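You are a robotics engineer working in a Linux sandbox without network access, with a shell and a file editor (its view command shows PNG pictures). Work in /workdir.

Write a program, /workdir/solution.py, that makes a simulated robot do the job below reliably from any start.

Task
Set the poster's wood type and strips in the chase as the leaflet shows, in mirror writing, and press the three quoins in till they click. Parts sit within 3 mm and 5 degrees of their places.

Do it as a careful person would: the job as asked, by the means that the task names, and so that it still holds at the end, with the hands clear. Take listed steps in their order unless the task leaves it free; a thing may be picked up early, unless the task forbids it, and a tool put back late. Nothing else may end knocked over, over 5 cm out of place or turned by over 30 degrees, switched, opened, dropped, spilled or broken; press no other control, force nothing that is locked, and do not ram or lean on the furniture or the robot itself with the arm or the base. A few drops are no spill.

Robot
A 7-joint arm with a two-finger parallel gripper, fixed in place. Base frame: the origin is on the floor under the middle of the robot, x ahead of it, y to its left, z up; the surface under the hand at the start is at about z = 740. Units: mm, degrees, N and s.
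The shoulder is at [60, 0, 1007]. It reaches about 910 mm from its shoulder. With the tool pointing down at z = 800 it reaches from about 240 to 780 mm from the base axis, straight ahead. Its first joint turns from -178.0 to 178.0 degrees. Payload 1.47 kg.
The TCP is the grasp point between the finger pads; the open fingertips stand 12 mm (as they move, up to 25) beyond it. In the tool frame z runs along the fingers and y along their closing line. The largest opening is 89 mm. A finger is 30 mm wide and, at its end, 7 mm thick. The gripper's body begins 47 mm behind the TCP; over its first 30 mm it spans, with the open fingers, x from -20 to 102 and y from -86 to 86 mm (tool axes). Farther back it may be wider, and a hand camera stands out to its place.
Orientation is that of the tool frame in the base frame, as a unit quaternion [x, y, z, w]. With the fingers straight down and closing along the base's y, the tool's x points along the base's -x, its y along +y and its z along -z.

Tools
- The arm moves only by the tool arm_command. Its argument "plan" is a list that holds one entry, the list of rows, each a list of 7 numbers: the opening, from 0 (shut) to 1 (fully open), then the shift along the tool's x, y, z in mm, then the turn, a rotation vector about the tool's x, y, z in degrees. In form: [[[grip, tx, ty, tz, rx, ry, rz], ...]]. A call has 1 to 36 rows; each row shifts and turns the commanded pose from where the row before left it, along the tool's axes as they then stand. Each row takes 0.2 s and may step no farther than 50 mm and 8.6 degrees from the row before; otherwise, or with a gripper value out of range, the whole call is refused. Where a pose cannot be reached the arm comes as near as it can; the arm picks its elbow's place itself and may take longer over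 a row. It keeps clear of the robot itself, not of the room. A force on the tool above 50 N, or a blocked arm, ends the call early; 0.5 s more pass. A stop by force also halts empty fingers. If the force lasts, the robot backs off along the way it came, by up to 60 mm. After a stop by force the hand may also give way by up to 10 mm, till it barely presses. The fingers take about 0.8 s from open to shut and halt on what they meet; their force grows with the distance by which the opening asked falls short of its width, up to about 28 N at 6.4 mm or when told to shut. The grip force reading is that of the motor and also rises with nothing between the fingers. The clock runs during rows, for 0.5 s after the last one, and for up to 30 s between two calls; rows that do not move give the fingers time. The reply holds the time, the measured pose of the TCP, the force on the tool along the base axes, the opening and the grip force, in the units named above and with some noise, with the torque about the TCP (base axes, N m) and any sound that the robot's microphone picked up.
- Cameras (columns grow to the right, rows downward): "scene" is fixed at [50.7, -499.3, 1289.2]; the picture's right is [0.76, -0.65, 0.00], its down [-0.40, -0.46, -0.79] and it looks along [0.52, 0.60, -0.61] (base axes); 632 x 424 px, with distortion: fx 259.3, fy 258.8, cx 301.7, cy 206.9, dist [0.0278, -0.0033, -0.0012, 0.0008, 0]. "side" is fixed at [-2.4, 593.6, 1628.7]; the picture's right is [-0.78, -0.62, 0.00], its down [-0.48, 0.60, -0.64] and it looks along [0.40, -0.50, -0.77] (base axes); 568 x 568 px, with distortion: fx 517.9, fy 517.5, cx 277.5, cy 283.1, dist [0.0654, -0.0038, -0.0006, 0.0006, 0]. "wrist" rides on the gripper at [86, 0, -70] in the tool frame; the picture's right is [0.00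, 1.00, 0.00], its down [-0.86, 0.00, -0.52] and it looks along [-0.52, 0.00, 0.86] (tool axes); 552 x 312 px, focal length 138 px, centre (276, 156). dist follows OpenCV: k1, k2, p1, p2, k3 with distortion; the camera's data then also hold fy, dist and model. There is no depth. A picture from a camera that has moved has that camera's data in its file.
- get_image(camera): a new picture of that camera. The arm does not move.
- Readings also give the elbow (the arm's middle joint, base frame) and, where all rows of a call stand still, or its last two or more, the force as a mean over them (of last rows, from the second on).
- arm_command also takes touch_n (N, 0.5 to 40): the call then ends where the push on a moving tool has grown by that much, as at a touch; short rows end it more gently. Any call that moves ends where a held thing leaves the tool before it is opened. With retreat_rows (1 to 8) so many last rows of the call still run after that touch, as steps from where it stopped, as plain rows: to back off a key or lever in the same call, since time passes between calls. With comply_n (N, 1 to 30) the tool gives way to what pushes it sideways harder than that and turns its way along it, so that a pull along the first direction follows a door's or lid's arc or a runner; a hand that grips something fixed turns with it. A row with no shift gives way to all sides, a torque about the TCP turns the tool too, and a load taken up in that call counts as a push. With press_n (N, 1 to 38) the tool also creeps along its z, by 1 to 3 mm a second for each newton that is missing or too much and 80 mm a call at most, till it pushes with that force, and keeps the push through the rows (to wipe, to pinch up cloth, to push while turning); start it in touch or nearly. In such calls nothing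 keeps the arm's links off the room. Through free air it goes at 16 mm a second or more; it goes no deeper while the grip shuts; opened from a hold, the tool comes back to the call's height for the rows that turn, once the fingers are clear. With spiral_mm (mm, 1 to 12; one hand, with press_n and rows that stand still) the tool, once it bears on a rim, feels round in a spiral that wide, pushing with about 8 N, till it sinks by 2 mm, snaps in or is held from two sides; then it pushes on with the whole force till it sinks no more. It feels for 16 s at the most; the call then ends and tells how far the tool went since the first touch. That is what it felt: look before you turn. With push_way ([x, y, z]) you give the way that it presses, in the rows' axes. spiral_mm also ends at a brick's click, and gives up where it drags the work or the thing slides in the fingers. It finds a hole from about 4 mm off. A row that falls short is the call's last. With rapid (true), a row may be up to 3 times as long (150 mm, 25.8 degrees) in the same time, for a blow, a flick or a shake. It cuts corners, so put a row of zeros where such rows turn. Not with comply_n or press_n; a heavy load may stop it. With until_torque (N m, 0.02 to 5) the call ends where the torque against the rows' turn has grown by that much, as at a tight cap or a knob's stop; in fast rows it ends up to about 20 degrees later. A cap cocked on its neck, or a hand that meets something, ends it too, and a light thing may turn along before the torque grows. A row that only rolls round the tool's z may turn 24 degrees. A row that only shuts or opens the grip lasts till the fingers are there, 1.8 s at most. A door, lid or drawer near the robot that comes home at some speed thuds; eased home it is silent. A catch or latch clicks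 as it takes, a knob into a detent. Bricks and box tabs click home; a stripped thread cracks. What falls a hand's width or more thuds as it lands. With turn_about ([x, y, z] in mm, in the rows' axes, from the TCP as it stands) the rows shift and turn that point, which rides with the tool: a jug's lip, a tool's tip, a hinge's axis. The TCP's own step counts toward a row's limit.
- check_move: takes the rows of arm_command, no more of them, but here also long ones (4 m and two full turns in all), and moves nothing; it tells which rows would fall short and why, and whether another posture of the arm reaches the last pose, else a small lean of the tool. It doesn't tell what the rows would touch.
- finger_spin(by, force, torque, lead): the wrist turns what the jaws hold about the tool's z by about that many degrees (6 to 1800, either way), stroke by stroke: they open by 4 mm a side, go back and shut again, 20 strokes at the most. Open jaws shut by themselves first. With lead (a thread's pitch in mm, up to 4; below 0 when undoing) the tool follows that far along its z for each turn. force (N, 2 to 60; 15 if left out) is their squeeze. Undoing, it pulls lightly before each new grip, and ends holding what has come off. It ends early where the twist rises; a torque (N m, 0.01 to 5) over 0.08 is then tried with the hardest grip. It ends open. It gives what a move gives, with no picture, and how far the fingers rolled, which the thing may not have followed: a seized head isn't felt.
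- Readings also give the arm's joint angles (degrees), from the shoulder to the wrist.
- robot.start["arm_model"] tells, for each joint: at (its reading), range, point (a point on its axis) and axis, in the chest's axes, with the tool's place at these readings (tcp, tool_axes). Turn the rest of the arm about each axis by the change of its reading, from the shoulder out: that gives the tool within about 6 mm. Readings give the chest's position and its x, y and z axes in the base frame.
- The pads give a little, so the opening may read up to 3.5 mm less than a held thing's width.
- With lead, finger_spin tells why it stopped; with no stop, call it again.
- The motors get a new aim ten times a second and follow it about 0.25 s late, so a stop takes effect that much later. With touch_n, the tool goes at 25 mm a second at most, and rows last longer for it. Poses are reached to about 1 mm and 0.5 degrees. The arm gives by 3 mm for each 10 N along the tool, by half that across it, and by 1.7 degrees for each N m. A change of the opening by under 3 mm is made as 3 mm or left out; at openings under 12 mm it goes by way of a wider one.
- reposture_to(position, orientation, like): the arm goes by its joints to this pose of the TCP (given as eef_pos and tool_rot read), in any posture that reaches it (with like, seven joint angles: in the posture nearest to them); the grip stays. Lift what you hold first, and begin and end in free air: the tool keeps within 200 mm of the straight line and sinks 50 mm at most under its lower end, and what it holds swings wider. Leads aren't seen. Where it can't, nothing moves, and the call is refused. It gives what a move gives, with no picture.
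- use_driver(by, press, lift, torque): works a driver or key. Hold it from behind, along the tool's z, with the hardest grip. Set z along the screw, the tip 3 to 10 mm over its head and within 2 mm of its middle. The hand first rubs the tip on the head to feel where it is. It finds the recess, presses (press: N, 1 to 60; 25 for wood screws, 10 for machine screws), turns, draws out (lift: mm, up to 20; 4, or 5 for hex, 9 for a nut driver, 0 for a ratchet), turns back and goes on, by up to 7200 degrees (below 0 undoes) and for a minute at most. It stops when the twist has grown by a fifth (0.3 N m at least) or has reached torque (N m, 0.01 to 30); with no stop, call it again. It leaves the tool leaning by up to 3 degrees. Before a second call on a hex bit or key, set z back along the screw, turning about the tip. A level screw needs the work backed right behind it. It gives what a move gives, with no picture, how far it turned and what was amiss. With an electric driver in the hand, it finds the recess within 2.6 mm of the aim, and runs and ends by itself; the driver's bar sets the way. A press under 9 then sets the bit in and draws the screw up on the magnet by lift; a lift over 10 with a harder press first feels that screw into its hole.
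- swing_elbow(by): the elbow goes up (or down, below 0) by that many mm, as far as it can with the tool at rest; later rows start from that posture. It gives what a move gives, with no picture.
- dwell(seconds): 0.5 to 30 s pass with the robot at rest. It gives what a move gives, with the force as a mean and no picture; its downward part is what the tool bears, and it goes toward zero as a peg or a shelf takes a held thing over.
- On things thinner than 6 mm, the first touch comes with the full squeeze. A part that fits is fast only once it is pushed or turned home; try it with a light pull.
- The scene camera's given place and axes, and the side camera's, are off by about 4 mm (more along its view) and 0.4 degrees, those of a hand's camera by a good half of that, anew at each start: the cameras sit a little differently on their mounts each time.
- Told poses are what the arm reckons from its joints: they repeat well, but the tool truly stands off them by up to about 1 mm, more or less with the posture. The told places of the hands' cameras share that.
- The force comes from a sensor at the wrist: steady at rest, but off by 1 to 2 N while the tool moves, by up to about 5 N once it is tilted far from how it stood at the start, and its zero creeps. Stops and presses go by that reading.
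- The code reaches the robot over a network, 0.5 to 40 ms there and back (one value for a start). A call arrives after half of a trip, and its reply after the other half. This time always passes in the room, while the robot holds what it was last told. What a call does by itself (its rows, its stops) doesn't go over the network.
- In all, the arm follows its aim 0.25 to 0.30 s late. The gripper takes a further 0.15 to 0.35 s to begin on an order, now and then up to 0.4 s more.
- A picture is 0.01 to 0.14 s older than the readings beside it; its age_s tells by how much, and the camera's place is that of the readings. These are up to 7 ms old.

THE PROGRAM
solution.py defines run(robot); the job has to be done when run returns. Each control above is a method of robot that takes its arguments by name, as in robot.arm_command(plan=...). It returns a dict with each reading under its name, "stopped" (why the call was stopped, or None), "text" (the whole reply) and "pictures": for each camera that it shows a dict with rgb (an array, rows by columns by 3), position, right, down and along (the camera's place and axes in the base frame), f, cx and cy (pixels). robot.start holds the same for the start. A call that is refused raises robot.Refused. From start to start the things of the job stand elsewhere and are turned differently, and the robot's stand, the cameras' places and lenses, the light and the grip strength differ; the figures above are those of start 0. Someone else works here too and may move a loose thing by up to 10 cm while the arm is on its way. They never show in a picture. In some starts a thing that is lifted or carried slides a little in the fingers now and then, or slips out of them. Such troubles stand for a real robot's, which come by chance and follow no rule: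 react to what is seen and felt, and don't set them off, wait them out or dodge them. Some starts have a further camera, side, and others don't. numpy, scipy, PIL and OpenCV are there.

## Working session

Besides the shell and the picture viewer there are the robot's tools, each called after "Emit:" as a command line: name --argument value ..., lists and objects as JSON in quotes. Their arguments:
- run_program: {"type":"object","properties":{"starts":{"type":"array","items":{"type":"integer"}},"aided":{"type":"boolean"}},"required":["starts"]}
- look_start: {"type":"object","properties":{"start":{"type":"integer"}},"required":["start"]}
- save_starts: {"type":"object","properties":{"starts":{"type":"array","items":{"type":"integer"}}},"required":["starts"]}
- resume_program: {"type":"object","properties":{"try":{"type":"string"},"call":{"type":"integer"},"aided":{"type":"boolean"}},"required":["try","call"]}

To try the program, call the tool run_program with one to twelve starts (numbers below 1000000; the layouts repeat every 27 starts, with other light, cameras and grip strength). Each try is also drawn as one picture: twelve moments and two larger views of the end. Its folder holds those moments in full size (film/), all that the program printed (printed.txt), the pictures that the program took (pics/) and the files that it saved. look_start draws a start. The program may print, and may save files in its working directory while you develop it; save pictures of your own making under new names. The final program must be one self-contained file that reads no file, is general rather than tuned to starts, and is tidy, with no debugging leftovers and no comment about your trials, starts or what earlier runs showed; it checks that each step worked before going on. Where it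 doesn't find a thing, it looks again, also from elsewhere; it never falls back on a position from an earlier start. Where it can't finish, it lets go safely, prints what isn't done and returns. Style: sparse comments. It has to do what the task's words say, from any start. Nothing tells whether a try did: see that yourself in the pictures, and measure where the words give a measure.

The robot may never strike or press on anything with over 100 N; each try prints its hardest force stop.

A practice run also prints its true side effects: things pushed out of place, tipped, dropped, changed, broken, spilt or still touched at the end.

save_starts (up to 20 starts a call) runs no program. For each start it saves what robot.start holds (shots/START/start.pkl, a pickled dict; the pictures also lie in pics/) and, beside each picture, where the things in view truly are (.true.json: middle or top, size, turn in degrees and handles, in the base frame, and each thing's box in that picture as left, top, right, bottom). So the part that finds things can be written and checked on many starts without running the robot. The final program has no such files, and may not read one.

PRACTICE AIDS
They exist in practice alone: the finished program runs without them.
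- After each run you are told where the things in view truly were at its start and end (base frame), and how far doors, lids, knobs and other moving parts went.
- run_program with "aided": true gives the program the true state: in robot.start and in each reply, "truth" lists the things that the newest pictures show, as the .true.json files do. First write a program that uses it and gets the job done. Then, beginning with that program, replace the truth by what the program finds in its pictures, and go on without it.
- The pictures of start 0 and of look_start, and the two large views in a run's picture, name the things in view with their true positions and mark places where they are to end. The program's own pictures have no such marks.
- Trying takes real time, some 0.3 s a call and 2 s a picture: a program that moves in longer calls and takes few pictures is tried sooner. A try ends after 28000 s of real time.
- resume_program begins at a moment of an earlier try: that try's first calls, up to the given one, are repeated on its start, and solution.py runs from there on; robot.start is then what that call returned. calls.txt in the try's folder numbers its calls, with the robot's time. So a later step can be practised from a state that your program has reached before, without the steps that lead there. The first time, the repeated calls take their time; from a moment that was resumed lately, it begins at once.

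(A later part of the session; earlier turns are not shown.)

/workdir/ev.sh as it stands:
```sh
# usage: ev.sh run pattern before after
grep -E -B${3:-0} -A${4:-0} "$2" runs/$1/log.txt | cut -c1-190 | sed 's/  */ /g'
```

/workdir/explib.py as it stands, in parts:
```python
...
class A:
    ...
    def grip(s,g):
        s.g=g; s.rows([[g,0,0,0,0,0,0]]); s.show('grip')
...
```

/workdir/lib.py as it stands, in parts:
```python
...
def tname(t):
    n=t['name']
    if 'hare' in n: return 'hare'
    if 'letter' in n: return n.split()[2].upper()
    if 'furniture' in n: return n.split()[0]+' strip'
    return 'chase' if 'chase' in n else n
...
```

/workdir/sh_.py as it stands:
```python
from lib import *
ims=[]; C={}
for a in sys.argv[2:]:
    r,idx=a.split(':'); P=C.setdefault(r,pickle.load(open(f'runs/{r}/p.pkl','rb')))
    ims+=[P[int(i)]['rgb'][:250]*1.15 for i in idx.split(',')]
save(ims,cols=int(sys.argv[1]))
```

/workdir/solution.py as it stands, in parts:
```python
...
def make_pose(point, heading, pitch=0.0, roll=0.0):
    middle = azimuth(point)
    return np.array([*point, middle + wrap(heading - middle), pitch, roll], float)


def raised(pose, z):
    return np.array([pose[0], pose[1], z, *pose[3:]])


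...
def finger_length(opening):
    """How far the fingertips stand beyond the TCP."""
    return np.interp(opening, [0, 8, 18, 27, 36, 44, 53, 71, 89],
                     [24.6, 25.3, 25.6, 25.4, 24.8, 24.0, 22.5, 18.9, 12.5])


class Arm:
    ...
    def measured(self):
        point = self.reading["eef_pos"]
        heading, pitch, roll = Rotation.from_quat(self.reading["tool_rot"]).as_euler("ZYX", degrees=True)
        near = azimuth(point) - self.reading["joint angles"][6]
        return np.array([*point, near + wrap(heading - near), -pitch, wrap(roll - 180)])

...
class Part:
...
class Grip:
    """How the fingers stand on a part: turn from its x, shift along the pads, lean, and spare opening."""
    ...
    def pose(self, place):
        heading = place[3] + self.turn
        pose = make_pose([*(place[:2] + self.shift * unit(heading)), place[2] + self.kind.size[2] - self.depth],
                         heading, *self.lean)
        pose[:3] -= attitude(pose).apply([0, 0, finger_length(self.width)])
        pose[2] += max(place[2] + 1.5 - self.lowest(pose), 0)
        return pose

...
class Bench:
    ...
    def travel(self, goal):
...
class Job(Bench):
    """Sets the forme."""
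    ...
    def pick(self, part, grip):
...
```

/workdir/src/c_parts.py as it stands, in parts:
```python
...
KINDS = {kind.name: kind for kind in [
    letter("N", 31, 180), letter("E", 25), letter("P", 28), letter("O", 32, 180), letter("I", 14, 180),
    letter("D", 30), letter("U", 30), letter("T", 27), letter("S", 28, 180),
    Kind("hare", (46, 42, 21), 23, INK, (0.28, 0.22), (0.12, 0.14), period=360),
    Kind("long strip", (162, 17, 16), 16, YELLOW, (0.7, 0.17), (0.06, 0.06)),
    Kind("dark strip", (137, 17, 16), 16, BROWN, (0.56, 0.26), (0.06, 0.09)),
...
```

Emit:
run_program --starts '[56,60,61,63,37,38,39,40,41,42]' --aided true

```text
start 56: the program ran to its end; ended at 740 s after 443 calls; force stops 0; side effects: none; picture: runs/019_start56/film.png
truly, at the start (base frame, mm): poster chase middle [567.0, 123.0, 750.0], turned 70.0 degrees; poster letter o block middle [761.0, 380.0, 752.0], turned -167.0 degrees; poster letter p block middle [468.0, 415.0, 756.0], turned -86.0 degrees; poster letter e block middle [468.0, 340.0, 756.0], turned 89.0 degrees; poster letter n block middle [394.0, 490.0, 756.0], turned -94.0 degrees; hare cut block middle [534.0, 497.0, 756.0], turned -36.0 degrees; poster letter s block middle [468.0, 490.0, 756.0], turned -88.0 degrees; poster letter t block middle [393.0, 389.0, 756.0], turned 26.0 degrees; poster letter u block middle [542.0, 415.0, 756.0], turned -93.0 degrees; poster letter d block middle [555.0, 328.0, 756.0], turned -119.0 degrees; poster letter i block middle [394.0, 340.0, 756.0], turned -91.0 degrees; poster letter o block middle [620.0, 440.0, 756.0], turned -91.0 degrees; long furniture strip middle [729.0, -256.0, 748.0], turned -68.0 degrees; long furniture strip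 middle [458.0, -185.0, 752.0], turned -88.0 degrees; dark furniture strip middle [584.0, -183.0, 752.0], turned -90.0 degrees; dark furniture strip middle [410.0, -186.0, 752.0], turned -90.0 degrees
truly, at the end (base frame, mm): poster chase middle [567.0, 123.0, 750.0], turned 70.0 degrees; poster letter o block middle [761.0, 380.0, 752.0], turned -167.0 degrees; poster letter p block middle [538.0, 159.0, 757.0], turned 70.0 degrees; poster letter e block middle [529.0, 134.0, 757.0], turned 70.0 degrees; poster letter n block middle [519.0, 108.0, 757.0], turned -110.0 degrees; hare cut block middle [506.0, 72.0, 757.0], turned 70.0 degrees; poster letter s block middle [468.0, 490.0, 756.0], turned -88.0 degrees; poster letter t block middle [393.0, 389.0, 756.0], turned 26.0 degrees; poster letter u block middle [542.0, 415.0, 756.0], turned -93.0 degrees; poster letter d block middle [555.0, 328.0, 756.0], turned -119.0 degrees; poster letter i block middle [394.0, 340.0, 756.0], turned -91.0 degrees; poster letter o block middle [548.0, 188.0, 757.0], turned -111.0 degrees; long furniture strip middle [498.0, 139.0, 753.0], turned -110.0 degrees; long furniture strip middle [458.0, -185.0, 752.0], turned -88.0 degrees; dark furniture strip middle [524.0, 32.0, 753.0], turned -20.0 degrees; dark furniture strip middle [410.0, -186.0, 752.0], turned -90.0 degrees
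stopped: the reglet could not be set; not set: reglet; not set: O; not set: I; not set: D; not set: U; not set: T; not set: S; not set: rule; not set: long strip; not set: dark strip; not set: short quoin; not set: short quoin; not set: long quoin; not clicked in: short quoin; not clicked in: short quoin; not clicked in: long quoin
7 u v yaw tilt z min [-0.5 -1.4 -0.9  0.   0. ] max [ 2.1 -0.1  0.1  0.   0. ]
done 7 clicks 0 cpu 243 {'NEIGHBOUR': 1, 'STOP': 1, 'SLIP': 1, 'LOST': 11, 'SEARCH': 11, 'SURVEY': 8, 'POSTURE': 1, 'FAIL': 1}

start 60: the program ran to its end; ended at 1253 s after 932 calls; force stops 0; side effects: none; picture: runs/019_start60/film.png
truly, at the start (base frame, mm): poster chase middle [551.0, 113.0, 750.0], turned 164.0 degrees; poster letter o block middle [822.0, 394.0, 752.0], turned 28.0 degrees; poster letter p block middle [569.0, 407.0, 756.0], turned -1.0 degrees; poster letter e block middle [494.0, 367.0, 756.0], turned 115.0 degrees; poster letter n block middle [406.0, 563.0, 752.0], turned -87.0 degrees; hare cut block middle [606.0, 512.0, 756.0], turned 100.0 degrees; poster letter s block middle [506.0, 475.0, 756.0], turned 145.0 degrees; poster letter t block middle [419.0, 397.0, 756.0], turned 158.0 degrees; poster letter u block middle [617.0, 417.0, 756.0], turned 91.0 degrees; poster letter d block middle [421.0, 332.0, 756.0], turned 166.0 degrees; poster letter i block middle [438.0, 460.0, 756.0], turned 77.0 degrees; poster letter o block middle [655.0, 326.0, 756.0], turned -19.0 degrees; long furniture strip middle [860.0, -203.0, 748.0], turned -65.0 degrees; long furniture strip middle [508.0, -215.0, 752.0], turned -98.0 degrees; dark furniture strip middle [633.0, -183.0, 752.0], turned -91.0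 degrees; dark furniture strip middle [459.0, -184.0, 752.0], turned -91.0 degrees
truly, at the end (base frame, mm): poster chase middle [531.0, 92.0, 750.0], turned 155.0 degrees; poster letter o block middle [604.0, 70.0, 757.0], turned -25.0 degrees; poster letter p block middle [492.0, 68.0, 757.0], turned 155.0 degrees; poster letter e block middle [517.0, 57.0, 757.0], turned 154.0 degrees; poster letter n block middle [542.0, 44.0, 757.0], turned 155.0 degrees; hare cut block middle [576.0, 27.0, 757.0], turned 155.0 degrees; poster letter s block middle [485.0, 127.0, 757.0], turned 154.0 degrees; poster letter t block middle [510.0, 115.0, 757.0], turned 154.0 degrees; poster letter u block middle [536.0, 103.0, 757.0], turned 154.0 degrees; poster letter d block middle [563.0, 90.0, 757.0], turned 154.0 degrees; poster letter i block middle [583.0, 80.0, 757.0], turned -25.0 degrees; poster letter o block middle [464.0, 80.0, 757.0], turned -25.0 degrees; long furniture strip middle [561.0, 135.0, 753.0], turned 154.0 degrees; long furniture strip middle [511.0, 25.0, 753.0], turned -25.0 degrees; dark furniture strip middle [454.0, 118.0, 753.0], turned 66.0 degrees; dark furniture strip middle [618.0, 43.0, 753.0], turned 65.0 degrees
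stopped: the short quoin could not be set; not set: short quoin; not set: long quoin; not clicked in: short quoin; not clicked in: short quoin; not clicked in: long quoin
15 u v yaw tilt z min [ 0.3 -3.6 -1.4  0.   0. ] max [ 2.1 -0.5  0.6  0.   0. ]
done 18 clicks 0 cpu 70 {'POSTURE': 6, 'NUDGE': 2, 'MISSED': 13, 'LOST': 17, 'SEARCH': 17, 'STOP': 2, 'SLIP': 2, 'RETRY': 20, 'RECHASE': 2, 'SURVEY': 4, 'FAIL': 1}

start 61: the program ran to its end; ended at 1078 s after 674 calls; force stops 0; side effects: none; picture: runs/019_start61/film.png
truly, at the start (base frame, mm): poster chase middle [544.0, 15.0, 750.0], turned -167.0 degrees; poster letter o block middle [636.0, 362.0, 756.0], turned 121.0 degrees; poster letter p block middle [478.0, 326.0, 756.0], turned -87.0 degrees; poster letter e block middle [488.0, 255.0, 756.0], turned 12.0 degrees; poster letter n block middle [387.0, 410.0, 756.0], turned 42.0 degrees; hare cut block middle [553.0, 400.0, 756.0], turned -93.0 degrees; poster letter s block middle [452.0, 414.0, 756.0], turned -106.0 degrees; poster letter t block middle [384.0, 337.0, 756.0], turned -9.0 degrees; poster letter u block middle [552.0, 325.0, 756.0], turned -93.0 degrees; poster letter d block middle [556.0, 271.0, 756.0], turned -85.0 degrees; poster letter i block middle [384.0, 256.0, 756.0], turned -77.0 degrees; poster letter o block middle [644.0, 253.0, 756.0], turned -167.0 degrees; long furniture strip middle [651.0, -275.0, 752.0], turned -89.0 degrees; long furniture strip middle [477.0, -275.0, 752.0], turned -89.0 degrees; dark furniture strip middle [603.0, -275.0, 752.0], turned -91.0 degrees; dark furniture strip middle [429.0, -275.0, 752.0], turned -91.0 degrees
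truly, at the end (base frame, mm): poster chase middle [544.0, 15.0, 750.0], turned -167.0 degrees; poster letter o block middle [615.0, 41.0, 757.0], turned 13.0 degrees; poster letter p block middle [530.0, -30.0, 757.0], turned -167.0 degrees; poster letter e block middle [555.0, -24.0, 757.0], turned -167.0 degrees; poster letter n block middle [583.0, -18.0, 757.0], turned 13.0 degrees; hare cut block middle [620.0, -9.0, 757.0], turned -167.0 degrees; poster letter s block middle [487.0, 11.0, 757.0], turned -167.0 degrees; poster letter t block middle [514.0, 18.0, 757.0], turned -167.0 degrees; poster letter u block middle [542.0, 24.0, 757.0], turned -167.0 degrees; poster letter d block middle [571.0, 31.0, 757.0], turned -167.0 degrees; poster letter i block middle [593.0, 36.0, 757.0], turned -167.0 degrees; poster letter o block middle [500.0, -37.0, 757.0], turned -167.0 degrees; long furniture strip middle [543.0, 65.0, 753.0], turned 13.0 degrees; long furniture strip middle [570.0, -51.0, 753.0], turned 13.0 degrees; dark furniture strip middle [468.0, -12.0, 753.0], turned -77.0 degrees; dark furniture strip middle [644.0, 28.0, 753.0], turned -77.0 degrees
The forme is set and the three quoins have clicked.
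15 u v yaw tilt z min [-0.3 -1.5 -0.3  0.   0. ] max [ 1.5  0.2 -0.3  0.   0. ]
done 20 clicks 3 cpu 220 {'POSTURE': 3, 'NUDGE': 2, 'UNSEEN': 21, 'LOST': 7, 'SEARCH': 7, 'SURVEY': 1, 'RETRY': 1}

start 63: the program ran to its end; ended at 843 s after 560 calls; force stops 0; side effects: none; picture: runs/019_start63/film.png
truly, at the start (base frame, mm): poster chase middle [491.0, 20.0, 750.0], turned -27.0 degrees; poster letter o block middle [598.0, 391.0, 756.0], turned 169.0 degrees; poster letter p block middle [423.0, 325.0, 756.0], turned -92.0 degrees; poster letter e block middle [373.0, 227.0, 756.0], turned 173.0 degrees; poster letter n block middle [357.0, 407.0, 756.0], turned -100.0 degrees; hare cut block middle [505.0, 391.0, 756.0], turned -99.0 degrees; poster letter s block middle [431.0, 399.0, 756.0], turned -94.0 degrees; poster letter t block middle [321.0, 302.0, 756.0], turned 97.0 degrees; poster letter u block middle [492.0, 292.0, 756.0], turned -15.0 degrees; poster letter d block middle [511.0, 217.0, 756.0], turned -38.0 degrees; poster letter i block middle [299.0, 250.0, 756.0], turned -3.0 degrees; poster letter o block middle [590.0, 282.0, 756.0], turned 137.0 degrees; long furniture strip middle [602.0, -276.0, 752.0], turned -84.0 degrees; long furniture strip middle [429.0, -292.0, 752.0], turned -84.0 degrees; dark furniture strip middle [554.0, -280.0, 752.0], turned -86.0 degrees; dark furniture strip middle [381.0, -297.0, 752.0], turned -86.0 degrees
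truly, at the end (base frame, mm): poster chase middle [491.0, 21.0, 750.0], turned -27.0 degrees; poster letter o block middle [557.0, 33.0, 757.0], turned 153.0 degrees; poster letter p block middle [530.0, 46.0, 757.0], turned -27.0 degrees; poster letter e block middle [507.0, 58.0, 757.0], turned -27.0 degrees; poster letter n block middle [482.0, 71.0, 757.0], turned 153.0 degrees; hare cut block middle [447.0, 88.0, 757.0], turned -27.0 degrees; poster letter s block middle [537.0, -13.0, 757.0], turned 153.0 degrees; poster letter t block middle [511.0, 0.0, 757.0], turned -27.0 degrees; poster letter u block middle [486.0, 12.0, 757.0], turned -27.0 degrees; poster letter d block middle [459.0, 26.0, 757.0], turned -27.0 degrees; poster letter i block middle [439.0, 36.0, 757.0], turned -27.0 degrees; poster letter o block middle [419.0, 46.0, 757.0], turned 153.0 degrees; long furniture strip middle [513.0, 88.0, 753.0], turned -27.0 degrees; long furniture strip middle [459.0, -19.0, 753.0], turned -26.0 degrees; dark furniture strip middle [566.0, -6.0, 753.0], turned 63.0 degrees; dark furniture strip middle [406.0, 74.0, 753.0], turned 63.0 degrees
the S is not seen in its place
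15 u v yaw tilt z min [-0.4 -1.5 -0.6  0.   0. ] max [ 1.1 -0.1  0.4  0.   0. ]
done 20 clicks 3 cpu 88 {'POSTURE': 1, 'SURVEY': 2, 'NUDGE': 2, 'STOP': 1, 'SLIP': 1, 'LOST': 1, 'SEARCH': 1}

start 37: the program ran to its end; ended at 824 s after 432 calls; force stops 0; side effects: none; picture: runs/019_start37/film.png
truly, at the start (base frame, mm): poster chase middle [488.0, 39.0, 750.0], turned -176.0 degrees; poster letter o block middle [604.0, 259.0, 756.0], turned -180.0 degrees; poster letter p block middle [463.0, 342.0, 756.0], turned -80.0 degrees; poster letter e block middle [471.0, 268.0, 756.0], turned 95.0 degrees; poster letter n block middle [395.0, 421.0, 756.0], turned 22.0 degrees; hare cut block middle [542.0, 448.0, 756.0], turned -153.0 degrees; poster letter s block middle [455.0, 417.0, 756.0], turned -82.0 degrees; poster letter t block middle [362.0, 352.0, 756.0], turned -27.0 degrees; poster letter u block middle [545.0, 334.0, 756.0], turned 155.0 degrees; poster letter d block middle [545.0, 276.0, 756.0], turned -80.0 degrees; poster letter i block middle [398.0, 260.0, 756.0], turned -85.0 degrees; poster letter o block middle [632.0, 387.0, 756.0], turned -25.0 degrees; long furniture strip middle [762.0, -276.0, 748.0], turned -101.0 degrees; long furniture strip middle [455.0, -226.0, 752.0], turned -91.0 degrees; dark furniture strip middle [581.0, -230.0, 752.0], turned -93.0 degrees; dark furniture strip middle [410.0, -268.0, 752.0], turned 89.0 degrees
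truly, at the end (base frame, mm): poster chase middle [489.0, 39.0, 750.0], turned -176.0 degrees; poster letter o block middle [563.0, 55.0, 757.0], turned -176.0 degrees; poster letter p block middle [467.0, -4.0, 757.0], turned -176.0 degrees; poster letter e block middle [494.0, -2.0, 757.0], turned -176.0 degrees; poster letter n block middle [522.0, 0.0, 757.0], turned 4.0 degrees; hare cut block middle [560.0, 3.0, 757.0], turned -176.0 degrees; poster letter s block middle [455.0, 417.0, 756.0], turned -82.0 degrees; poster letter t block middle [362.0, 352.0, 756.0], turned -27.0 degrees; poster letter u block middle [545.0, 334.0, 756.0], turned 155.0 degrees; poster letter d block middle [545.0, 276.0, 756.0], turned -80.0 degrees; poster letter i block middle [539.0, 53.0, 757.0], turned -176.0 degrees; poster letter o block middle [437.0, -6.0, 757.0], turned 4.0 degrees; long furniture strip middle [762.0, -276.0, 748.0], turned -101.0 degrees; long furniture strip middle [503.0, -31.0, 753.0], turned 4.0 degrees; dark furniture strip middle [581.0, -230.0, 752.0], turned -93.0 degrees; dark furniture strip middle [589.0, 36.0, 753.0], turned 94.0 degrees
stopped: the I could not be set; not set: I; not set: D; not set: U; not set: T; not set: S; not set: rule; not set: long strip; not set: dark strip; not set: short quoin; not set: short quoin; not set: long quoin; not clicked in: short quoin; not clicked in: short quoin; not clicked in: long quoin
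8 u v yaw tilt z min [ 0.4 -1.2 -0.4  0.   0. ] max [ 2.2  0.5 -0.4  0.   0. ]
done 9 clicks 0 cpu 321 {'POSTURE': 1, 'NUDGE': 1, 'UNSEEN': 24, 'LOST': 11, 'SEARCH': 11, 'SURVEY': 2, 'FAIL': 1}

start 38: the program ran to its end; ended at 883 s after 581 calls; force stops 0; side effects: none; picture: runs/019_start38/film.png
truly, at the start (base frame, mm): poster chase middle [435.0, 102.0, 750.0], turned -90.0 degrees; poster letter o block middle [665.0, 460.0, 752.0], turned 117.0 degrees; poster letter p block middle [419.0, 413.0, 756.0], turned -86.0 degrees; poster letter e block middle [419.0, 338.0, 756.0], turned 89.0 degrees; poster letter n block middle [345.0, 488.0, 756.0], turned -94.0 degrees; hare cut block middle [493.0, 488.0, 756.0], turned -93.0 degrees; poster letter s block middle [407.0, 471.0, 756.0], turned -123.0 degrees; poster letter t block middle [345.0, 413.0, 756.0], turned 89.0 degrees; poster letter u block middle [481.0, 397.0, 756.0], turned 132.0 degrees; poster letter d block middle [521.0, 333.0, 756.0], turned -35.0 degrees; poster letter i block middle [345.0, 338.0, 756.0], turned -91.0 degrees; poster letter o block middle [592.0, 389.0, 756.0], turned -160.0 degrees; long furniture strip middle [599.0, -177.0, 752.0], turned -86.0 degrees; long furniture strip middle [425.0, -187.0, 752.0], turned -86.0 degrees; dark furniture strip middle [551.0, -180.0, 752.0], turned -88.0 degrees; dark furniture strip middle [378.0, -190.0, 752.0], turned -88.0 degrees
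truly, at the end (base frame, mm): poster chase middle [436.0, 102.0, 750.0], turned -90.0 degrees; poster letter o block middle [427.0, 177.0, 757.0], turned -90.0 degrees; poster letter p block middle [476.0, 77.0, 757.0], turned -90.0 degrees; poster letter e block middle [476.0, 104.0, 757.0], turned -90.0 degrees; poster letter n block middle [476.0, 132.0, 757.0], turned -90.0 degrees; hare cut block middle [477.0, 170.0, 757.0], turned -90.0 degrees; poster letter s block middle [426.0, 46.0, 757.0], turned -90.0 degrees; poster letter t block middle [426.0, 74.0, 757.0], turned -90.0 degrees; poster letter u block middle [426.0, 102.0, 757.0], turned -90.0 degrees; poster letter d block middle [426.0, 132.0, 757.0], turned -90.0 degrees; poster letter i block middle [427.0, 154.0, 757.0], turned -90.0 degrees; poster letter o block middle [476.0, 47.0, 757.0], turned -90.0 degrees; long furniture strip middle [387.0, 112.0, 753.0], turned 90.0 degrees; long furniture strip middle [506.0, 112.0, 753.0], turned 90.0 degrees; dark furniture strip middle [445.0, 202.0, 753.0], turned 0.0 degrees; dark furniture strip middle [445.0, 22.0, 753.0], turned 0.0 degrees
the S is not seen in its place
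15 u v yaw tilt z min [ 0.1 -2.   0.3  0.   0. ] max [ 1.2 -0.2  0.3  0.   0. ]
done 20 clicks 3 cpu 55 {'RECHASE': 10, 'LOST': 1, 'SEARCH': 1, 'POSTURE': 2, 'NUDGE': 3}

start 39: the program ran to its end; ended at 804 s after 528 calls; force stops 0; side effects: none; picture: runs/019_start39/film.png
truly, at the start (base frame, mm): poster chase middle [488.0, 75.0, 750.0], turned 180.0 degrees; poster letter o block middle [567.0, 269.0, 756.0], turned -125.0 degrees; poster letter p block middle [452.0, 444.0, 756.0], turned 123.0 degrees; poster letter e block middle [442.0, 272.0, 756.0], turned 8.0 degrees; poster letter n block middle [354.0, 428.0, 756.0], turned -175.0 degrees; hare cut block middle [530.0, 465.0, 756.0], turned 168.0 degrees; poster letter s block middle [309.0, 432.0, 756.0], turned -180.0 degrees; poster letter t block middle [344.0, 363.0, 756.0], turned 90.0 degrees; poster letter u block middle [488.0, 357.0, 756.0], turned -51.0 degrees; poster letter d block middle [498.0, 269.0, 756.0], turned -119.0 degrees; poster letter i block middle [351.0, 312.0, 756.0], turned -144.0 degrees; poster letter o block middle [550.0, 341.0, 756.0], turned -89.0 degrees; long furniture strip middle [712.0, -323.0, 748.0], turned -70.0 degrees; long furniture strip middle [433.0, -250.0, 752.0], turned 93.0 degrees; dark furniture strip middle [583.0, -230.0, 752.0], turned -102.0 degrees; dark furniture strip middle [375.0, -249.0, 752.0], turned -90.0 degrees
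truly, at the end (base frame, mm): poster chase middle [488.0, 75.0, 750.0], turned 180.0 degrees; poster letter o block middle [434.0, 34.0, 757.0], turned 180.0 degrees; poster letter p block middle [464.0, 34.0, 757.0], turned 180.0 degrees; poster letter e block middle [491.0, 34.0, 757.0], turned 180.0 degrees; poster letter n block middle [519.0, 34.0, 757.0], turned 180.0 degrees; hare cut block middle [557.0, 34.0, 757.0], turned 180.0 degrees; poster letter s block middle [432.0, 84.0, 757.0], turned 180.0 degrees; poster letter t block middle [461.0, 84.0, 757.0], turned 180.0 degrees; poster letter u block middle [489.0, 84.0, 757.0], turned 180.0 degrees; poster letter d block middle [519.0, 84.0, 757.0], turned 180.0 degrees; poster letter i block middle [541.0, 84.0, 757.0], turned 180.0 degrees; poster letter o block middle [564.0, 83.0, 757.0], turned 180.0 degrees; long furniture strip middle [499.0, 124.0, 753.0], turned 180.0 degrees; long furniture strip middle [498.0, 4.0, 753.0], turned 180.0 degrees; dark furniture strip middle [588.0, 65.0, 753.0], turned 90.0 degrees; dark furniture strip middle [409.0, 66.0, 753.0], turned 90.0 degrees
The forme is set and the three quoins have clicked.
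15 u v yaw tilt z min [-0.8 -1.1  0.2  0.   0. ] max [ 0.8  0.8  0.2  0.   0. ]
done 20 clicks 3 cpu 75 {'POSTURE': 1, 'SURVEY': 1, 'UNSEEN': 3}

start 40: the program ran to its end; ended at 808 s after 543 calls; force stops 0; side effects: none; picture: runs/019_start40/film.png
truly, at the start (base frame, mm): poster chase middle [360.0, 421.0, 750.0], turned -139.0 degrees; poster letter o block middle [160.0, 718.0, 756.0], turned 111.0 degrees; poster letter p block middle [119.0, 542.0, 756.0], turned -38.0 degrees; poster letter e block middle [175.0, 492.0, 756.0], turned 137.0 degrees; poster letter n block middle [11.0, 510.0, 756.0], turned 132.0 degrees; hare cut block middle [146.0, 631.0, 756.0], turned 154.0 degrees; poster letter s block middle [63.0, 592.0, 756.0], turned -39.0 degrees; poster letter t block middle [70.0, 487.0, 756.0], turned 137.0 degrees; poster letter u block middle [184.0, 573.0, 756.0], turned 148.0 degrees; poster letter d block middle [225.0, 547.0, 756.0], turned -38.0 degrees; poster letter i block middle [104.0, 417.0, 756.0], turned 8.0 degrees; poster letter o block middle [257.0, 811.0, 752.0], turned -151.0 degrees; long furniture strip middle [655.0, 266.0, 752.0], turned -44.0 degrees; long furniture strip middle [532.0, 143.0, 752.0], turned -44.0 degrees; dark furniture strip middle [621.0, 232.0, 752.0], turned -46.0 degrees; dark furniture strip middle [466.0, 142.0, 752.0], turned -47.0 degrees
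truly, at the end (base frame, mm): poster chase middle [360.0, 421.0, 750.0], turned -139.0 degrees; poster letter o block middle [345.0, 355.0, 757.0], turned 41.0 degrees; poster letter p block middle [368.0, 375.0, 757.0], turned -139.0 degrees; poster letter e block middle [388.0, 392.0, 757.0], turned -139.0 degrees; poster letter n block middle [409.0, 411.0, 757.0], turned 41.0 degrees; hare cut block middle [438.0, 436.0, 757.0], turned -139.0 degrees; poster letter s block middle [311.0, 391.0, 757.0], turned -139.0 degrees; poster letter t block middle [333.0, 410.0, 757.0], turned -139.0 degrees; poster letter u block middle [354.0, 428.0, 757.0], turned -139.0 degrees; poster letter d block middle [376.0, 448.0, 757.0], turned -139.0 degrees; poster letter i block middle [393.0, 463.0, 757.0], turned 41.0 degrees; poster letter o block middle [410.0, 478.0, 757.0], turned -139.0 degrees; long furniture strip middle [335.0, 465.0, 753.0], turned 41.0 degrees; long furniture strip middle [414.0, 375.0, 753.0], turned 41.0 degrees; dark furniture strip middle [306.0, 362.0, 753.0], turned 131.0 degrees; dark furniture strip middle [441.0, 480.0, 753.0], turned 131.0 degrees
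The forme is set and the three quoins have clicked.
15 u v yaw tilt z min [-0.2 -1.7 -0.3  0.   0. ] max [ 1.4 -0.1 -0.3  0.   0. ]
done 20 clicks 3 cpu 47 {'POSTURE': 2, 'MISSED': 1, 'LOST': 1, 'SEARCH': 1}

start 41: the program ran to its end; ended at 855 s after 605 calls; force stops 0; side effects: none; picture: runs/019_start41/film.png
truly, at the start (base frame, mm): poster chase middle [381.0, 439.0, 750.0], turned -45.0 degrees; poster letter o block middle [337.0, 757.0, 752.0], turned -140.0 degrees; poster letter p block middle [114.0, 592.0, 756.0], turned -41.0 degrees; poster letter e block middle [167.0, 539.0, 756.0], turned 134.0 degrees; poster letter n block middle [25.0, 578.0, 756.0], turned -168.0 degrees; hare cut block middle [139.0, 672.0, 756.0], turned 119.0 degrees; poster letter s block middle [60.0, 645.0, 756.0], turned -42.0 degrees; poster letter t block middle [62.0, 539.0, 756.0], turned 134.0 degrees; poster letter u block middle [204.0, 643.0, 756.0], turned -41.0 degrees; poster letter d block middle [219.0, 592.0, 756.0], turned -41.0 degrees; poster letter i block middle [116.0, 472.0, 756.0], turned 133.0 degrees; poster letter o block middle [257.0, 685.0, 756.0], turned 72.0 degrees; long furniture strip middle [700.0, 290.0, 752.0], turned -45.0 degrees; long furniture strip middle [574.0, 170.0, 752.0], turned -45.0 degrees; dark furniture strip middle [665.0, 257.0, 752.0], turned -47.0 degrees; dark furniture strip middle [539.0, 137.0, 752.0], turned -47.0 degrees
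truly, at the end (base frame, mm): poster chase middle [381.0, 440.0, 750.0], turned -45.0 degrees; poster letter o block middle [321.0, 487.0, 757.0], turned -45.0 degrees; poster letter p block middle [427.0, 451.0, 757.0], turned -45.0 degrees; poster letter e block middle [408.0, 470.0, 757.0], turned -45.0 degrees; poster letter n block middle [388.0, 490.0, 757.0], turned -45.0 degrees; hare cut block middle [361.0, 517.0, 757.0], turned -45.0 degrees; poster letter s block middle [414.0, 393.0, 757.0], turned -45.0 degrees; poster letter t block middle [394.0, 413.0, 757.0], turned -45.0 degrees; poster letter u block middle [374.0, 433.0, 757.0], turned -45.0 degrees; poster letter d block middle [353.0, 455.0, 757.0], turned -45.0 degrees; poster letter i block middle [337.0, 470.0, 757.0], turned 135.0 degrees; poster letter o block middle [448.0, 429.0, 757.0], turned 135.0 degrees; long furniture strip middle [338.0, 412.0, 753.0], turned 135.0 degrees; long furniture strip middle [423.0, 496.0, 753.0], turned 135.0 degrees; dark furniture strip middle [317.0, 517.0, 753.0], turned 45.0 degrees; dark furniture strip middle [443.0, 389.0, 753.0], turned 45.0 degrees
The forme is set and the three quoins have clicked.
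15 u v yaw tilt z min [-0.2 -2.5  0.1  0.   0. ] max [ 1.4 -0.2  0.1  0.   0. ]
done 20 clicks 3 cpu 47 {'NUDGE': 3, 'LOST': 3, 'SEARCH': 3, 'POSTURE': 1, 'SURVEY': 2}

start 42: the program ran to its end; ended at 916 s after 591 calls; force stops 0; side effects: none; picture: runs/019_start42/film.png
truly, at the start (base frame, mm): poster chase middle [556.0, 131.0, 750.0], turned -157.0 degrees; poster letter o block middle [675.0, 396.0, 756.0], turned -162.0 degrees; poster letter p block middle [518.0, 415.0, 756.0], turned -86.0 degrees; poster letter e block middle [543.0, 363.0, 756.0], turned 3.0 degrees; poster letter n block middle [498.0, 562.0, 752.0], turned -91.0 degrees; hare cut block middle [575.0, 509.0, 756.0], turned 93.0 degrees; poster letter s block middle [518.0, 490.0, 756.0], turned -88.0 degrees; poster letter t block middle [450.0, 310.0, 756.0], turned 99.0 degrees; poster letter u block middle [458.0, 505.0, 756.0], turned -135.0 degrees; poster letter d block middle [617.0, 345.0, 756.0], turned -172.0 degrees; poster letter i block middle [494.0, 354.0, 756.0], turned -89.0 degrees; poster letter o block middle [676.0, 332.0, 756.0], turned 159.0 degrees; long furniture strip middle [784.0, -219.0, 748.0], turned 84.0 degrees; long furniture strip middle [511.0, -183.0, 752.0], turned -86.0 degrees; dark furniture strip middle [663.0, -207.0, 752.0], turned 77.0 degrees; dark furniture strip middle [470.0, -141.0, 752.0], turned -88.0 degrees
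truly, at the end (base frame, mm): poster chase middle [556.0, 131.0, 750.0], turned -157.0 degrees; poster letter o block middle [622.0, 169.0, 757.0], turned -157.0 degrees; poster letter p block middle [550.0, 84.0, 757.0], turned -157.0 degrees; poster letter e block middle [574.0, 94.0, 757.0], turned -157.0 degrees; poster letter n block middle [600.0, 106.0, 757.0], turned -157.0 degrees; hare cut block middle [635.0, 121.0, 757.0], turned -157.0 degrees; poster letter s block middle [501.0, 117.0, 757.0], turned -157.0 degrees; poster letter t block middle [527.0, 128.0, 757.0], turned -157.0 degrees; poster letter u block middle [553.0, 140.0, 757.0], turned -157.0 degrees; poster letter d block middle [580.0, 151.0, 757.0], turned -157.0 degrees; poster letter i block middle [601.0, 160.0, 757.0], turned -157.0 degrees; poster letter o block middle [522.0, 72.0, 757.0], turned -157.0 degrees; long furniture strip middle [546.0, 181.0, 753.0], turned 23.0 degrees; long furniture strip middle [594.0, 71.0, 753.0], turned 23.0 degrees; dark furniture strip middle [487.0, 91.0, 753.0], turned 113.0 degrees; dark furniture strip middle [652.0, 161.0, 753.0], turned -67.0 degrees
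The forme is set and the three quoins have clicked.
15 u v yaw tilt z min [-0.6 -1.3 -0.1  0.   0. ] max [ 0.9  0.5 -0.1  0.   0. ]
done 20 clicks 3 cpu 49 {'POSTURE': 2, 'STOP': 2, 'SLIP': 2, 'LOST': 2, 'SEARCH': 2, 'NUDGE': 2, 'UNSEEN': 1}
```

```bash
cd /workdir
for r in 56 60 63 42; do echo "== $r"; sh ev.sh 019_start$r "STOP" 2 4 | grep -vE "LOST|^--" | cut -c1-150 | sed 's/stopped in row/row/;s/: the held thing left the tool; the commanded pose is now the measured one//'; done
```

```text
== 56
[48|208] seen reglet [ 526. -212.4 743.8 92. ] 0.90 1.00 [-0.1 0.2 0. -0. ]
[48|211] grip 180 0.00 (0, 0) 10 w 8.10 [-0.2 -0.2 0.9 -0.1 0.1 -0.1]
[48|213] STOP row 14 0.00
[48|213] SLIP 0.00 [543.1 -21.8 819.8 2.4 0. 0. ]
[49|216] SEARCH 1 [(array([543.6, -72.8, 743.8, 2.2]), np.float64(0.61))]
[49|216] reglet [543.6 -72.8 743.8 2.2]
== 60
[95|485] seen long quoin [ 407.8 -185.2 743.8 90.1] 0.82 0.79 [ 0.6 -7. 0. 0.1]
[95|488] grip 180 0.00 (0, 0) 10 w 19.60 [ 0.2 -0.6 -0.3 0.1 -0.2 0. ]
[95|490] STOP row 12 0.00
[95|490] SLIP 0.00 [623.9 164.3 816.6 -15.9 0. 0. ]
[96|493] SEARCH 1 [(array([ 407.2, -107.7, 743.8, 90. ]), np.float64(0.94)), (array([ 626.9, 174.4, 743.8, 163.6]), np.float64(0.78))]
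[96|493] short quoin [ 407.2 -107.7 743.8 90. ]
[112|621] seen long quoin [415.1 -6.2 739.8 -0.3] 0.79 0.78 [ 7.1 -0.5 -4. -180.3]
[112|624] grip 180 0.00 (0, 0) 10 w 19.60 [ 0.1 -0.4 -0.8 0. -0.2 -0. ]
[112|626] STOP row 6 0.00
[112|626] SLIP 0.00 [569.5 112.3 819.8 -16. 0. 0. ]
[113|629] SEARCH 1 [(array([ 626.9, 174.4, 743.8, 163.6]), np.float64(0.78)), (array([ 534.6, 187.5, 743.8, 155.5]), np.float64(0.54))]
[113|629] short quoin [ 534.6 187.5 743.8 155.5]
== 63
[112|497] seen long quoin [ 337.1 -373.7 743.8 95.6] 0.96 1.00 [-0. -0.1 0. 2.5]
[112|500] grip 180 0.00 (0, 0) 10 w 19.50 [ 0.1 -0.7 -0.3 0. -0.2 0. ]
[112|502] STOP row 5 0.00
[112|502] SLIP 0.00 [ 387.8 -299.8 821.2 -54.1 0. 0. ]
[113|505] SEARCH 1 [(array([ 361.1, -336. , 743.8, 117.9]), np.float64(0.96))]
[113|505] long quoin [ 361.1 -336. 743.8 117.9]
== 42
[16|41] seen dark strip [ 469.9 -141.1 744. 91.6] 0.93 0.78 [ 1. 0.4 0. -0.4]
[16|44] grip 180 0.00 (0, 0) 10 w 16.80 [-0.2 0.2 -0.4 0.1 -0.1 -0.1]
[16|45] STOP row 3 0.00
[16|45] SLIP 0.00 [ 469.9 -141.1 816.8 -88.4 0. 0. ]
[17|48] SEARCH 1 [(array([ 468.4, -139.7, 744. , 92. ]), np.float64(0.92)), (array([ 659.9, -207.6, 744. , 78.8]), np.float64(0.81))]
[17|48] dark strip [ 468.4 -139.7 744. 92. ]
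[92|464] seen dark strip [ 663.1 -207.8 744. 76.5] 0.91 0.95 [ 3.2 -0.1 0. -2.4]
[92|467] grip 180 0.00 (0, 0) 10 w 17.10 [ 0.3 -0.3 1.3 -0. 0.1 -0.1]
[92|469] STOP row 5 0.00
[92|469] SLIP 0.00 [589.1 -86.3 820. -88.7 0. 0. ]
[93|472] SEARCH 1 [(array([ 623.6, -145.6, 744. , 84.1]), np.float64(0.79))]
[93|472] dark strip [ 623.6 -145.6 744. 84.1]
```

```bash
cd /workdir && echo "== 37"; sh ev.sh 019_start37 "set I" 0 0 | head -4; echo "== 61"; sh ev.sh 019_start61 "UNSEEN" 1 0 | grep -v -- "--" | head -4; echo "== 39";  sh ev.sh 019_start39 "UNSEEN" 1 0| grep -v -- "--"; echo "== 38"; sh ev.sh 019_start38 "RECHASE" 0 0 | tr '\n' ' '; sh ev.sh 019_start38 "set S" 0 0;  sh ev.sh 019_start63 "set S" 0 0; echo "== 41"; sh ev.sh 019_start41 "LOST" 2 1 | cut -c1-120; echo "== 60"; sh ev.sh 019_start60 "MISSED" 2 0 | grep -v MISSED | grep -v -- "--" | head -6 | cut -c1-130
```

```text
== 37
== 61
[54|261] feel [-0. -1.1 0. 1.2] 2
[55|265] UNSEEN
[56|267] UNSEEN
[58|271] seen I [ 591.9 37.5 744.7 11.5] 0.88 0.95 [ -1.9 1.6 0. -361.9]
== 39
[64|273] feel [ 0.2 -0.7 0.3 1.2] 2
[65|277] UNSEEN
[66|279] UNSEEN
[68|283] seen I [ 540.8 84.9 744.5 0.7] 0.87 0.94 [ -0.9 0.9 0. -359.3]
[69|285] UNSEEN
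== 38
[17|43] RECHASE 0.33 -- [20|58] RECHASE 0.32 -- [26|84] RECHASE 0.44 -- [35|117] RECHASE 0.32 -- [41|143] RECHASE 0.36 -- [59|238] RECHASE 0.36 -- [62|250] RECHASE 0.43 -- [70|289] RECHASE 0.40 [72|293] RECHASE 0.29 -- [78|319] RECHASE 0.36 [96|411] set S [ 1.6 -1.7 2.4] 0.83
--
[126|581] set S [ 0.9 -0.6 6. ] 0.87
[89|385] set S [ 0.5 -1.1 2.8] 0.85
--
[121|560] set S [ 0.5 -0.2 5.4] 0.90
== 41
[95|476] set short quoin [ 1.1 0.3 0. ] 1.00
[95|476] long quoin [ 468.9 362.3 743.8 43.4]
[97|480] LOST long quoin
[100|487] SEARCH 3 [(array([ 361.1, 351.1, 765.8, 130.3]), np.float64(0.55))]
[100|487] long quoin [ 361.1 351.1 765.8 130.3]
[102|491] LOST long quoin
[105|498] SEARCH 3 [(array([ 293.4, 407.7, 765.8, 130.3]), np.float64(0.56))]
[105|498] long quoin [ 293.4 407.7 765.8 130.3]
[107|502] LOST long quoin
[107|505] POSTURE [120.6, -3.4, -67.1, 124.8, -3.6, 56.7, 2.5] [65.8, -1.5, -12.8, 125.0, -0.1, 56.3, 0.2] [-1.1 0.1 -0.
== 60
[82|414] rest [ 730.6 125.5 743.8 90. ] 0.08
[82|417] grip 180 -32.40 (15, 12) 10 w 0.00 [-0.4 -0.7 -0.5 -0.3 0. 0.1]
[141|697] seen long quoin [ 466.3 26.6 764.8 161.9] 0.76 0.65 [-3.4 7.5 21. -1.7]
[141|700] grip 180 0.00 (0, 0) 10 w 0.00 [ 1. 0.5 2.3 -0.1 0. -0.1]
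[145|711] seen long quoin [ 475.5 31.2 765. 174.7] 0.57 0.11 [ 1.2 -3. -0.8 19.3]
[145|714] grip 180 0.00 (0, 0) 10 w 0.00 [-0.1 0.6 -0. -0.2 0.1 0. ]
```

```bash
cd /workdir && cat > t35.py <<'EOF'
from lib import *
for run in sys.argv[1:]:
    P=pickle.load(open(f'runs/{run}/p.pkl','rb')); out=[]
    for i,p in enumerate(P):
        if 'held' not in p: continue
        k=KINDS[p['held']]; ex=p['expected']; T=[t for t in (p['truth'] or []) if tname(t)==k.name]
        if T:
            t=min(T,key=lambda t:np.linalg.norm(np.array(t['centre'][:2])-ex[:2]))
            out.append(f"{k.name[:4]} {np.mean(t['foot_top_z'])-k.top/2-ex[2]:.0f}"+(f"/t{t['tilt']:.0f}" if t['tilt']>0 else ''))
    print(run[4:],' '.join(out))
EOF
python t35.py 017_start33 019_start56 019_start60 019_start63 019_start42 019_start40 019_start41; grep -n -B3 -A3 -iE "slip|stop|drop" runs/014_start6/log.txt runs/014_start6/printed.txt | cut -c1-160 | head -12; grep -n " w " runs/014_start6/log.txt | awk '{printf "%s ", $(NF-7)}' | cut -c1-200
```

```text
start33 dark 1 long 2 hare 1 N -3/t1 E -0 P 0 O -1
start56 dark -0 long 0 hare 0 N -2 E 0 P 1 O 1
start60 dark 0/t1 long 0 hare 0 N 0 E 0 P -0 O -1 O 0 I 1 D -3/t1 U 0 T -1 S -0 long 0 dark -0
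start63 dark 0 long -0/t1 hare 1 N 0 E 0 P 0 O -1 O -0 I 1 D 0 U 1 T -0 S 0 long 0 dark 0
start42 dark -1 long 1 hare -4 N 1 E 0 P -1 O -1 O 0 I -0 D -0 U -1 T -0 S -0 long -1 dark -1
start40 dark 1/t1 long 1 hare 1 N 1 E 1 P 0 O -0 O 1 I 1 D 1 U 0 T -0 S 0 long 0 dark 1
start41 dark 0 long 1 hare 1 N -0 E -0 P -1 O -1 O 0 I 0 D -1 U 0 T 0 S -2 long 0 dark -1
w w w [ 42.10 w w w 7.90 43.90 42.10 42.10 w 42.10 42.10 42.10 10.10 w 16.90 w 19.40 w 19.40 
```

```bash
cd /workdir && python sh_.py 3 019_start56:48,49,50 019_start60:95,112,140 019_start37:54,55,56
```

```text
(no output)
```

View /workdir/v/a.png

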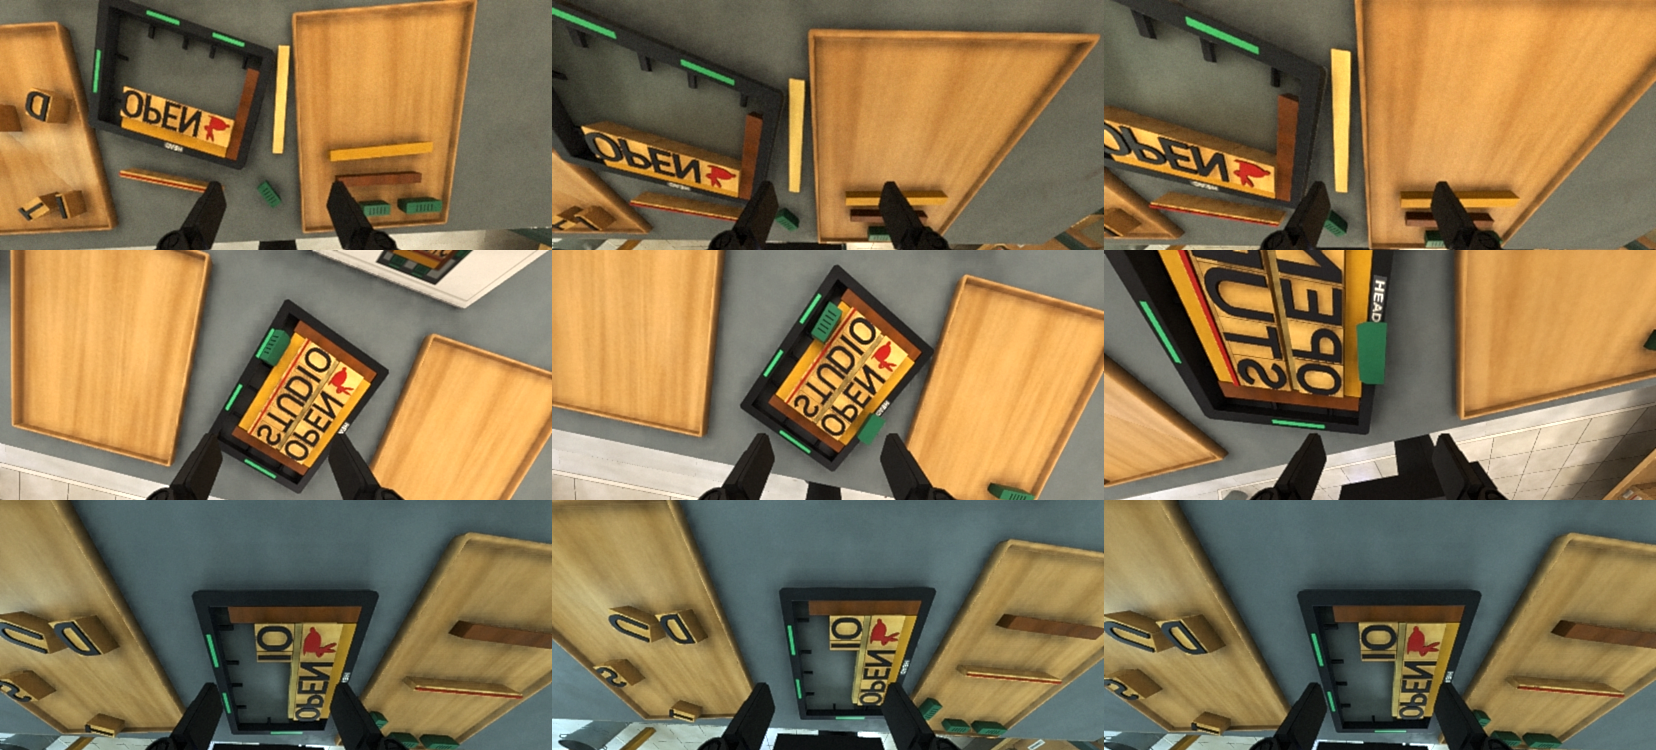

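```bash
cd /workdir
cat src/[a-h]_*.py > solution.py; cat >> solution.py <<'EOF'

def log(*a): pass
log_reading = log
def run(robot):
    np.set_printoptions(precision=1, suppress=True)
    j = Job(robot); j.table = 740.0
    part = Part(KINDS["dark strip"], [469.9, -141.1, 744, 91.6]); g = Grip(part.kind, 180); g.depth = 13
    def show():
        r = robot.get_image(camera="scene"); t = [t for t in r["truth"] if "dark" in t["name"]]
        t = min(t, key=lambda t: np.linalg.norm(np.array(t["centre"][:2]) - j.arm.pose[:2]))
        print(j.arm.width, "tip", round(j.arm.measured()[2] - finger_length(17), 1), t["foot_top_z"], t["tilt"])
    try:
        j.pick(part, g); show()
        j.travel(make_pose([600, 60, 830], -60)); show()
        j.travel(raised(g.pose(part.place), 790)); show()
    except Lost:
        print("lost", j.arm.reading["stopped"], j.arm.pose); show()
EOF
```

```text
(no output)
```

Emit:
resume_program --try "019_start42" --call 41 --aided true

```text
start 42: the program ran to its end; ended at 105 s after 9 calls; force stops 0; side effects: forme right is still touched; picture: runs/020_start42/film.png
truly, at the start (base frame, mm): poster chase middle [556.0, 131.0, 750.0], turned -157.0 degrees; poster letter o block middle [675.0, 396.0, 756.0], turned -162.0 degrees; poster letter p block middle [518.0, 415.0, 756.0], turned -86.0 degrees; poster letter e block middle [543.0, 363.0, 756.0], turned 3.0 degrees; poster letter n block middle [498.0, 562.0, 752.0], turned -91.0 degrees; hare cut block middle [575.0, 509.0, 756.0], turned 93.0 degrees; poster letter s block middle [518.0, 490.0, 756.0], turned -88.0 degrees; poster letter t block middle [450.0, 310.0, 756.0], turned 99.0 degrees; poster letter u block middle [458.0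, 505.0, 756.0], turned -135.0 degrees; poster letter d block middle [617.0, 345.0, 756.0], turned -172.0 degrees; poster letter i block middle [494.0, 354.0, 756.0], turned -89.0 degrees; poster letter o block middle [676.0, 332.0, 756.0], turned 159.0 degrees; long furniture strip middle [784.0, -219.0, 748.0], turned 84.0 degrees; long furniture strip middle [511.0, -183.0, 752.0], turned -86.0 degrees; dark furniture strip middle [663.0, -207.0, 752.0], turned 77.0 degrees; dark furniture strip middle [470.0, -141.0, 752.0], turned -88.0 degrees
truly, at the end (base frame, mm): poster chase middle [556.0, 131.0, 750.0], turned -157.0 degrees; poster letter o block middle [675.0, 396.0, 756.0], turned -162.0 degrees; poster letter p block middle [518.0, 415.0, 756.0], turned -86.0 degrees; poster letter e block middle [543.0, 363.0, 756.0], turned 3.0 degrees; poster letter n block middle [498.0, 562.0, 752.0], turned -91.0 degrees; hare cut block middle [575.0, 509.0, 756.0], turned 93.0 degrees; poster letter s block middle [518.0, 490.0, 756.0], turned -88.0 degrees; poster letter t block middle [450.0, 310.0, 756.0], turned 99.0 degrees; poster letter u block middle [458.0, 505.0, 756.0], turned -135.0 degrees; poster letter d block middle [617.0, 345.0, 756.0], turned -172.0 degrees; poster letter i block middle [494.0, 354.0, 756.0], turned -89.0 degrees; poster letter o block middle [676.0, 332.0, 756.0], turned 159.0 degrees; long furniture strip middle [784.0, -219.0, 748.0], turned 84.0 degrees; long furniture strip middle [511.0, -183.0, 752.0], turned -86.0 degrees; dark furniture strip middle [663.0, -207.0, 752.0], turned 77.0 degrees; dark furniture strip middle [470.0, -141.0, 762.0], turned -89.0 degrees
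16.8 tip 782.6 [771.0, 788.0] 0
16.8 tip 805.4 [794.0, 811.0] 0
16.8 tip 764.8 [754.0, 770.0] 0
```

```bash
cd /workdir
cat runs/01[79]*/log.txt | grep -E "set (short|long) quoin" | sed -E 's/.*set (short|long) quoin \[ *([-0-9.]+) +([-0-9.]+).*/\1 \2 \3/' | awk '{printf "%s ", ($1=="short")?$2:$3}' | tr ' ' '\n' | sort -n | tr '\n' ' '; echo; cat runs/01[79]*/log.txt | grep "  press" | sed -E 's/.*press ([-0-9.]+) (True|False) \[ *[-0-9.]+ +[-0-9.]+ +([-0-9.]+).*/\1,\2,\3/;s/True/T/' | tr '\n' ' '; echo; sh ev.sh 019_start61 "RETRY" 1 1 | cut -c1-80; python - <<'EOF'
import pickle,numpy as np
P=pickle.load(open('/workdir/runs/019_start60/p.pkl','rb')); last=None
for i,p in enumerate(P):
    t=[t for t in p['truth'] if 'chase' in t['name']]
    if t:
        c=(*t[0]['centre'][:2],t[0]['yaw'])
        if c!=last: print(i,c,end=' ')
        last=c
EOF
```

```text
-2.6 -2.4 -2.1 -2.1 -2. -1.9 -1.6 -1.6 -1.6 -1.6 -1.6 -1.5 -1.5 -1.4 -1.4 -1.3 -1.3 -1.2 -1.2 -1.2 -1.1 0.3 0.3 0.3 0.3 0.5 0.5 0.6 0.6 0.6 0.7 0.8 0.8 0.8 0.9 0.9 0.9 0.9 1. 1. 1. 1. 1.1 1.1 1.2 1.3 1.3 1.4 1.5 1.6 1.6 1.7 1.7 1.7 2.2 
0.85,T,18.7 1.04,T,20.1 1.26,T,24.8 1.26,T,27.3 1.04,T,17.9 1.33,T,20.3 1.15,T,21.7 1.33,T,19. 1.26,T,21.9 1.19,T,16.5 1.30,T,26.5 1.41,T,16.5 1.19,T,22.9 1.11,T,23.7 1.19,T,21.2 1.11,T,18.2 1.19,T,32.4 1.30,T,14.9 1.30,T,25.9 1.11,T,20.6 1.19,T,26.2 1.19,T,24. 1.48,T,20.2 1.19,T,17.6 1.37,T,15.3 1.26,T,20.7 1.37,T,20.3 
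[155|626] quoin 0 0 3.85 [ 0.1 0.7 -0.4]
[155|626] RETRY
[155|629] quoin 1.70 0 2.12 [ 0.2 -0.3 0.1]
0 (551.0, 113.0, 164.0) 102 (540.0, 103.0, 159.0) 110 (531.0, 92.0, 155.0) 
```

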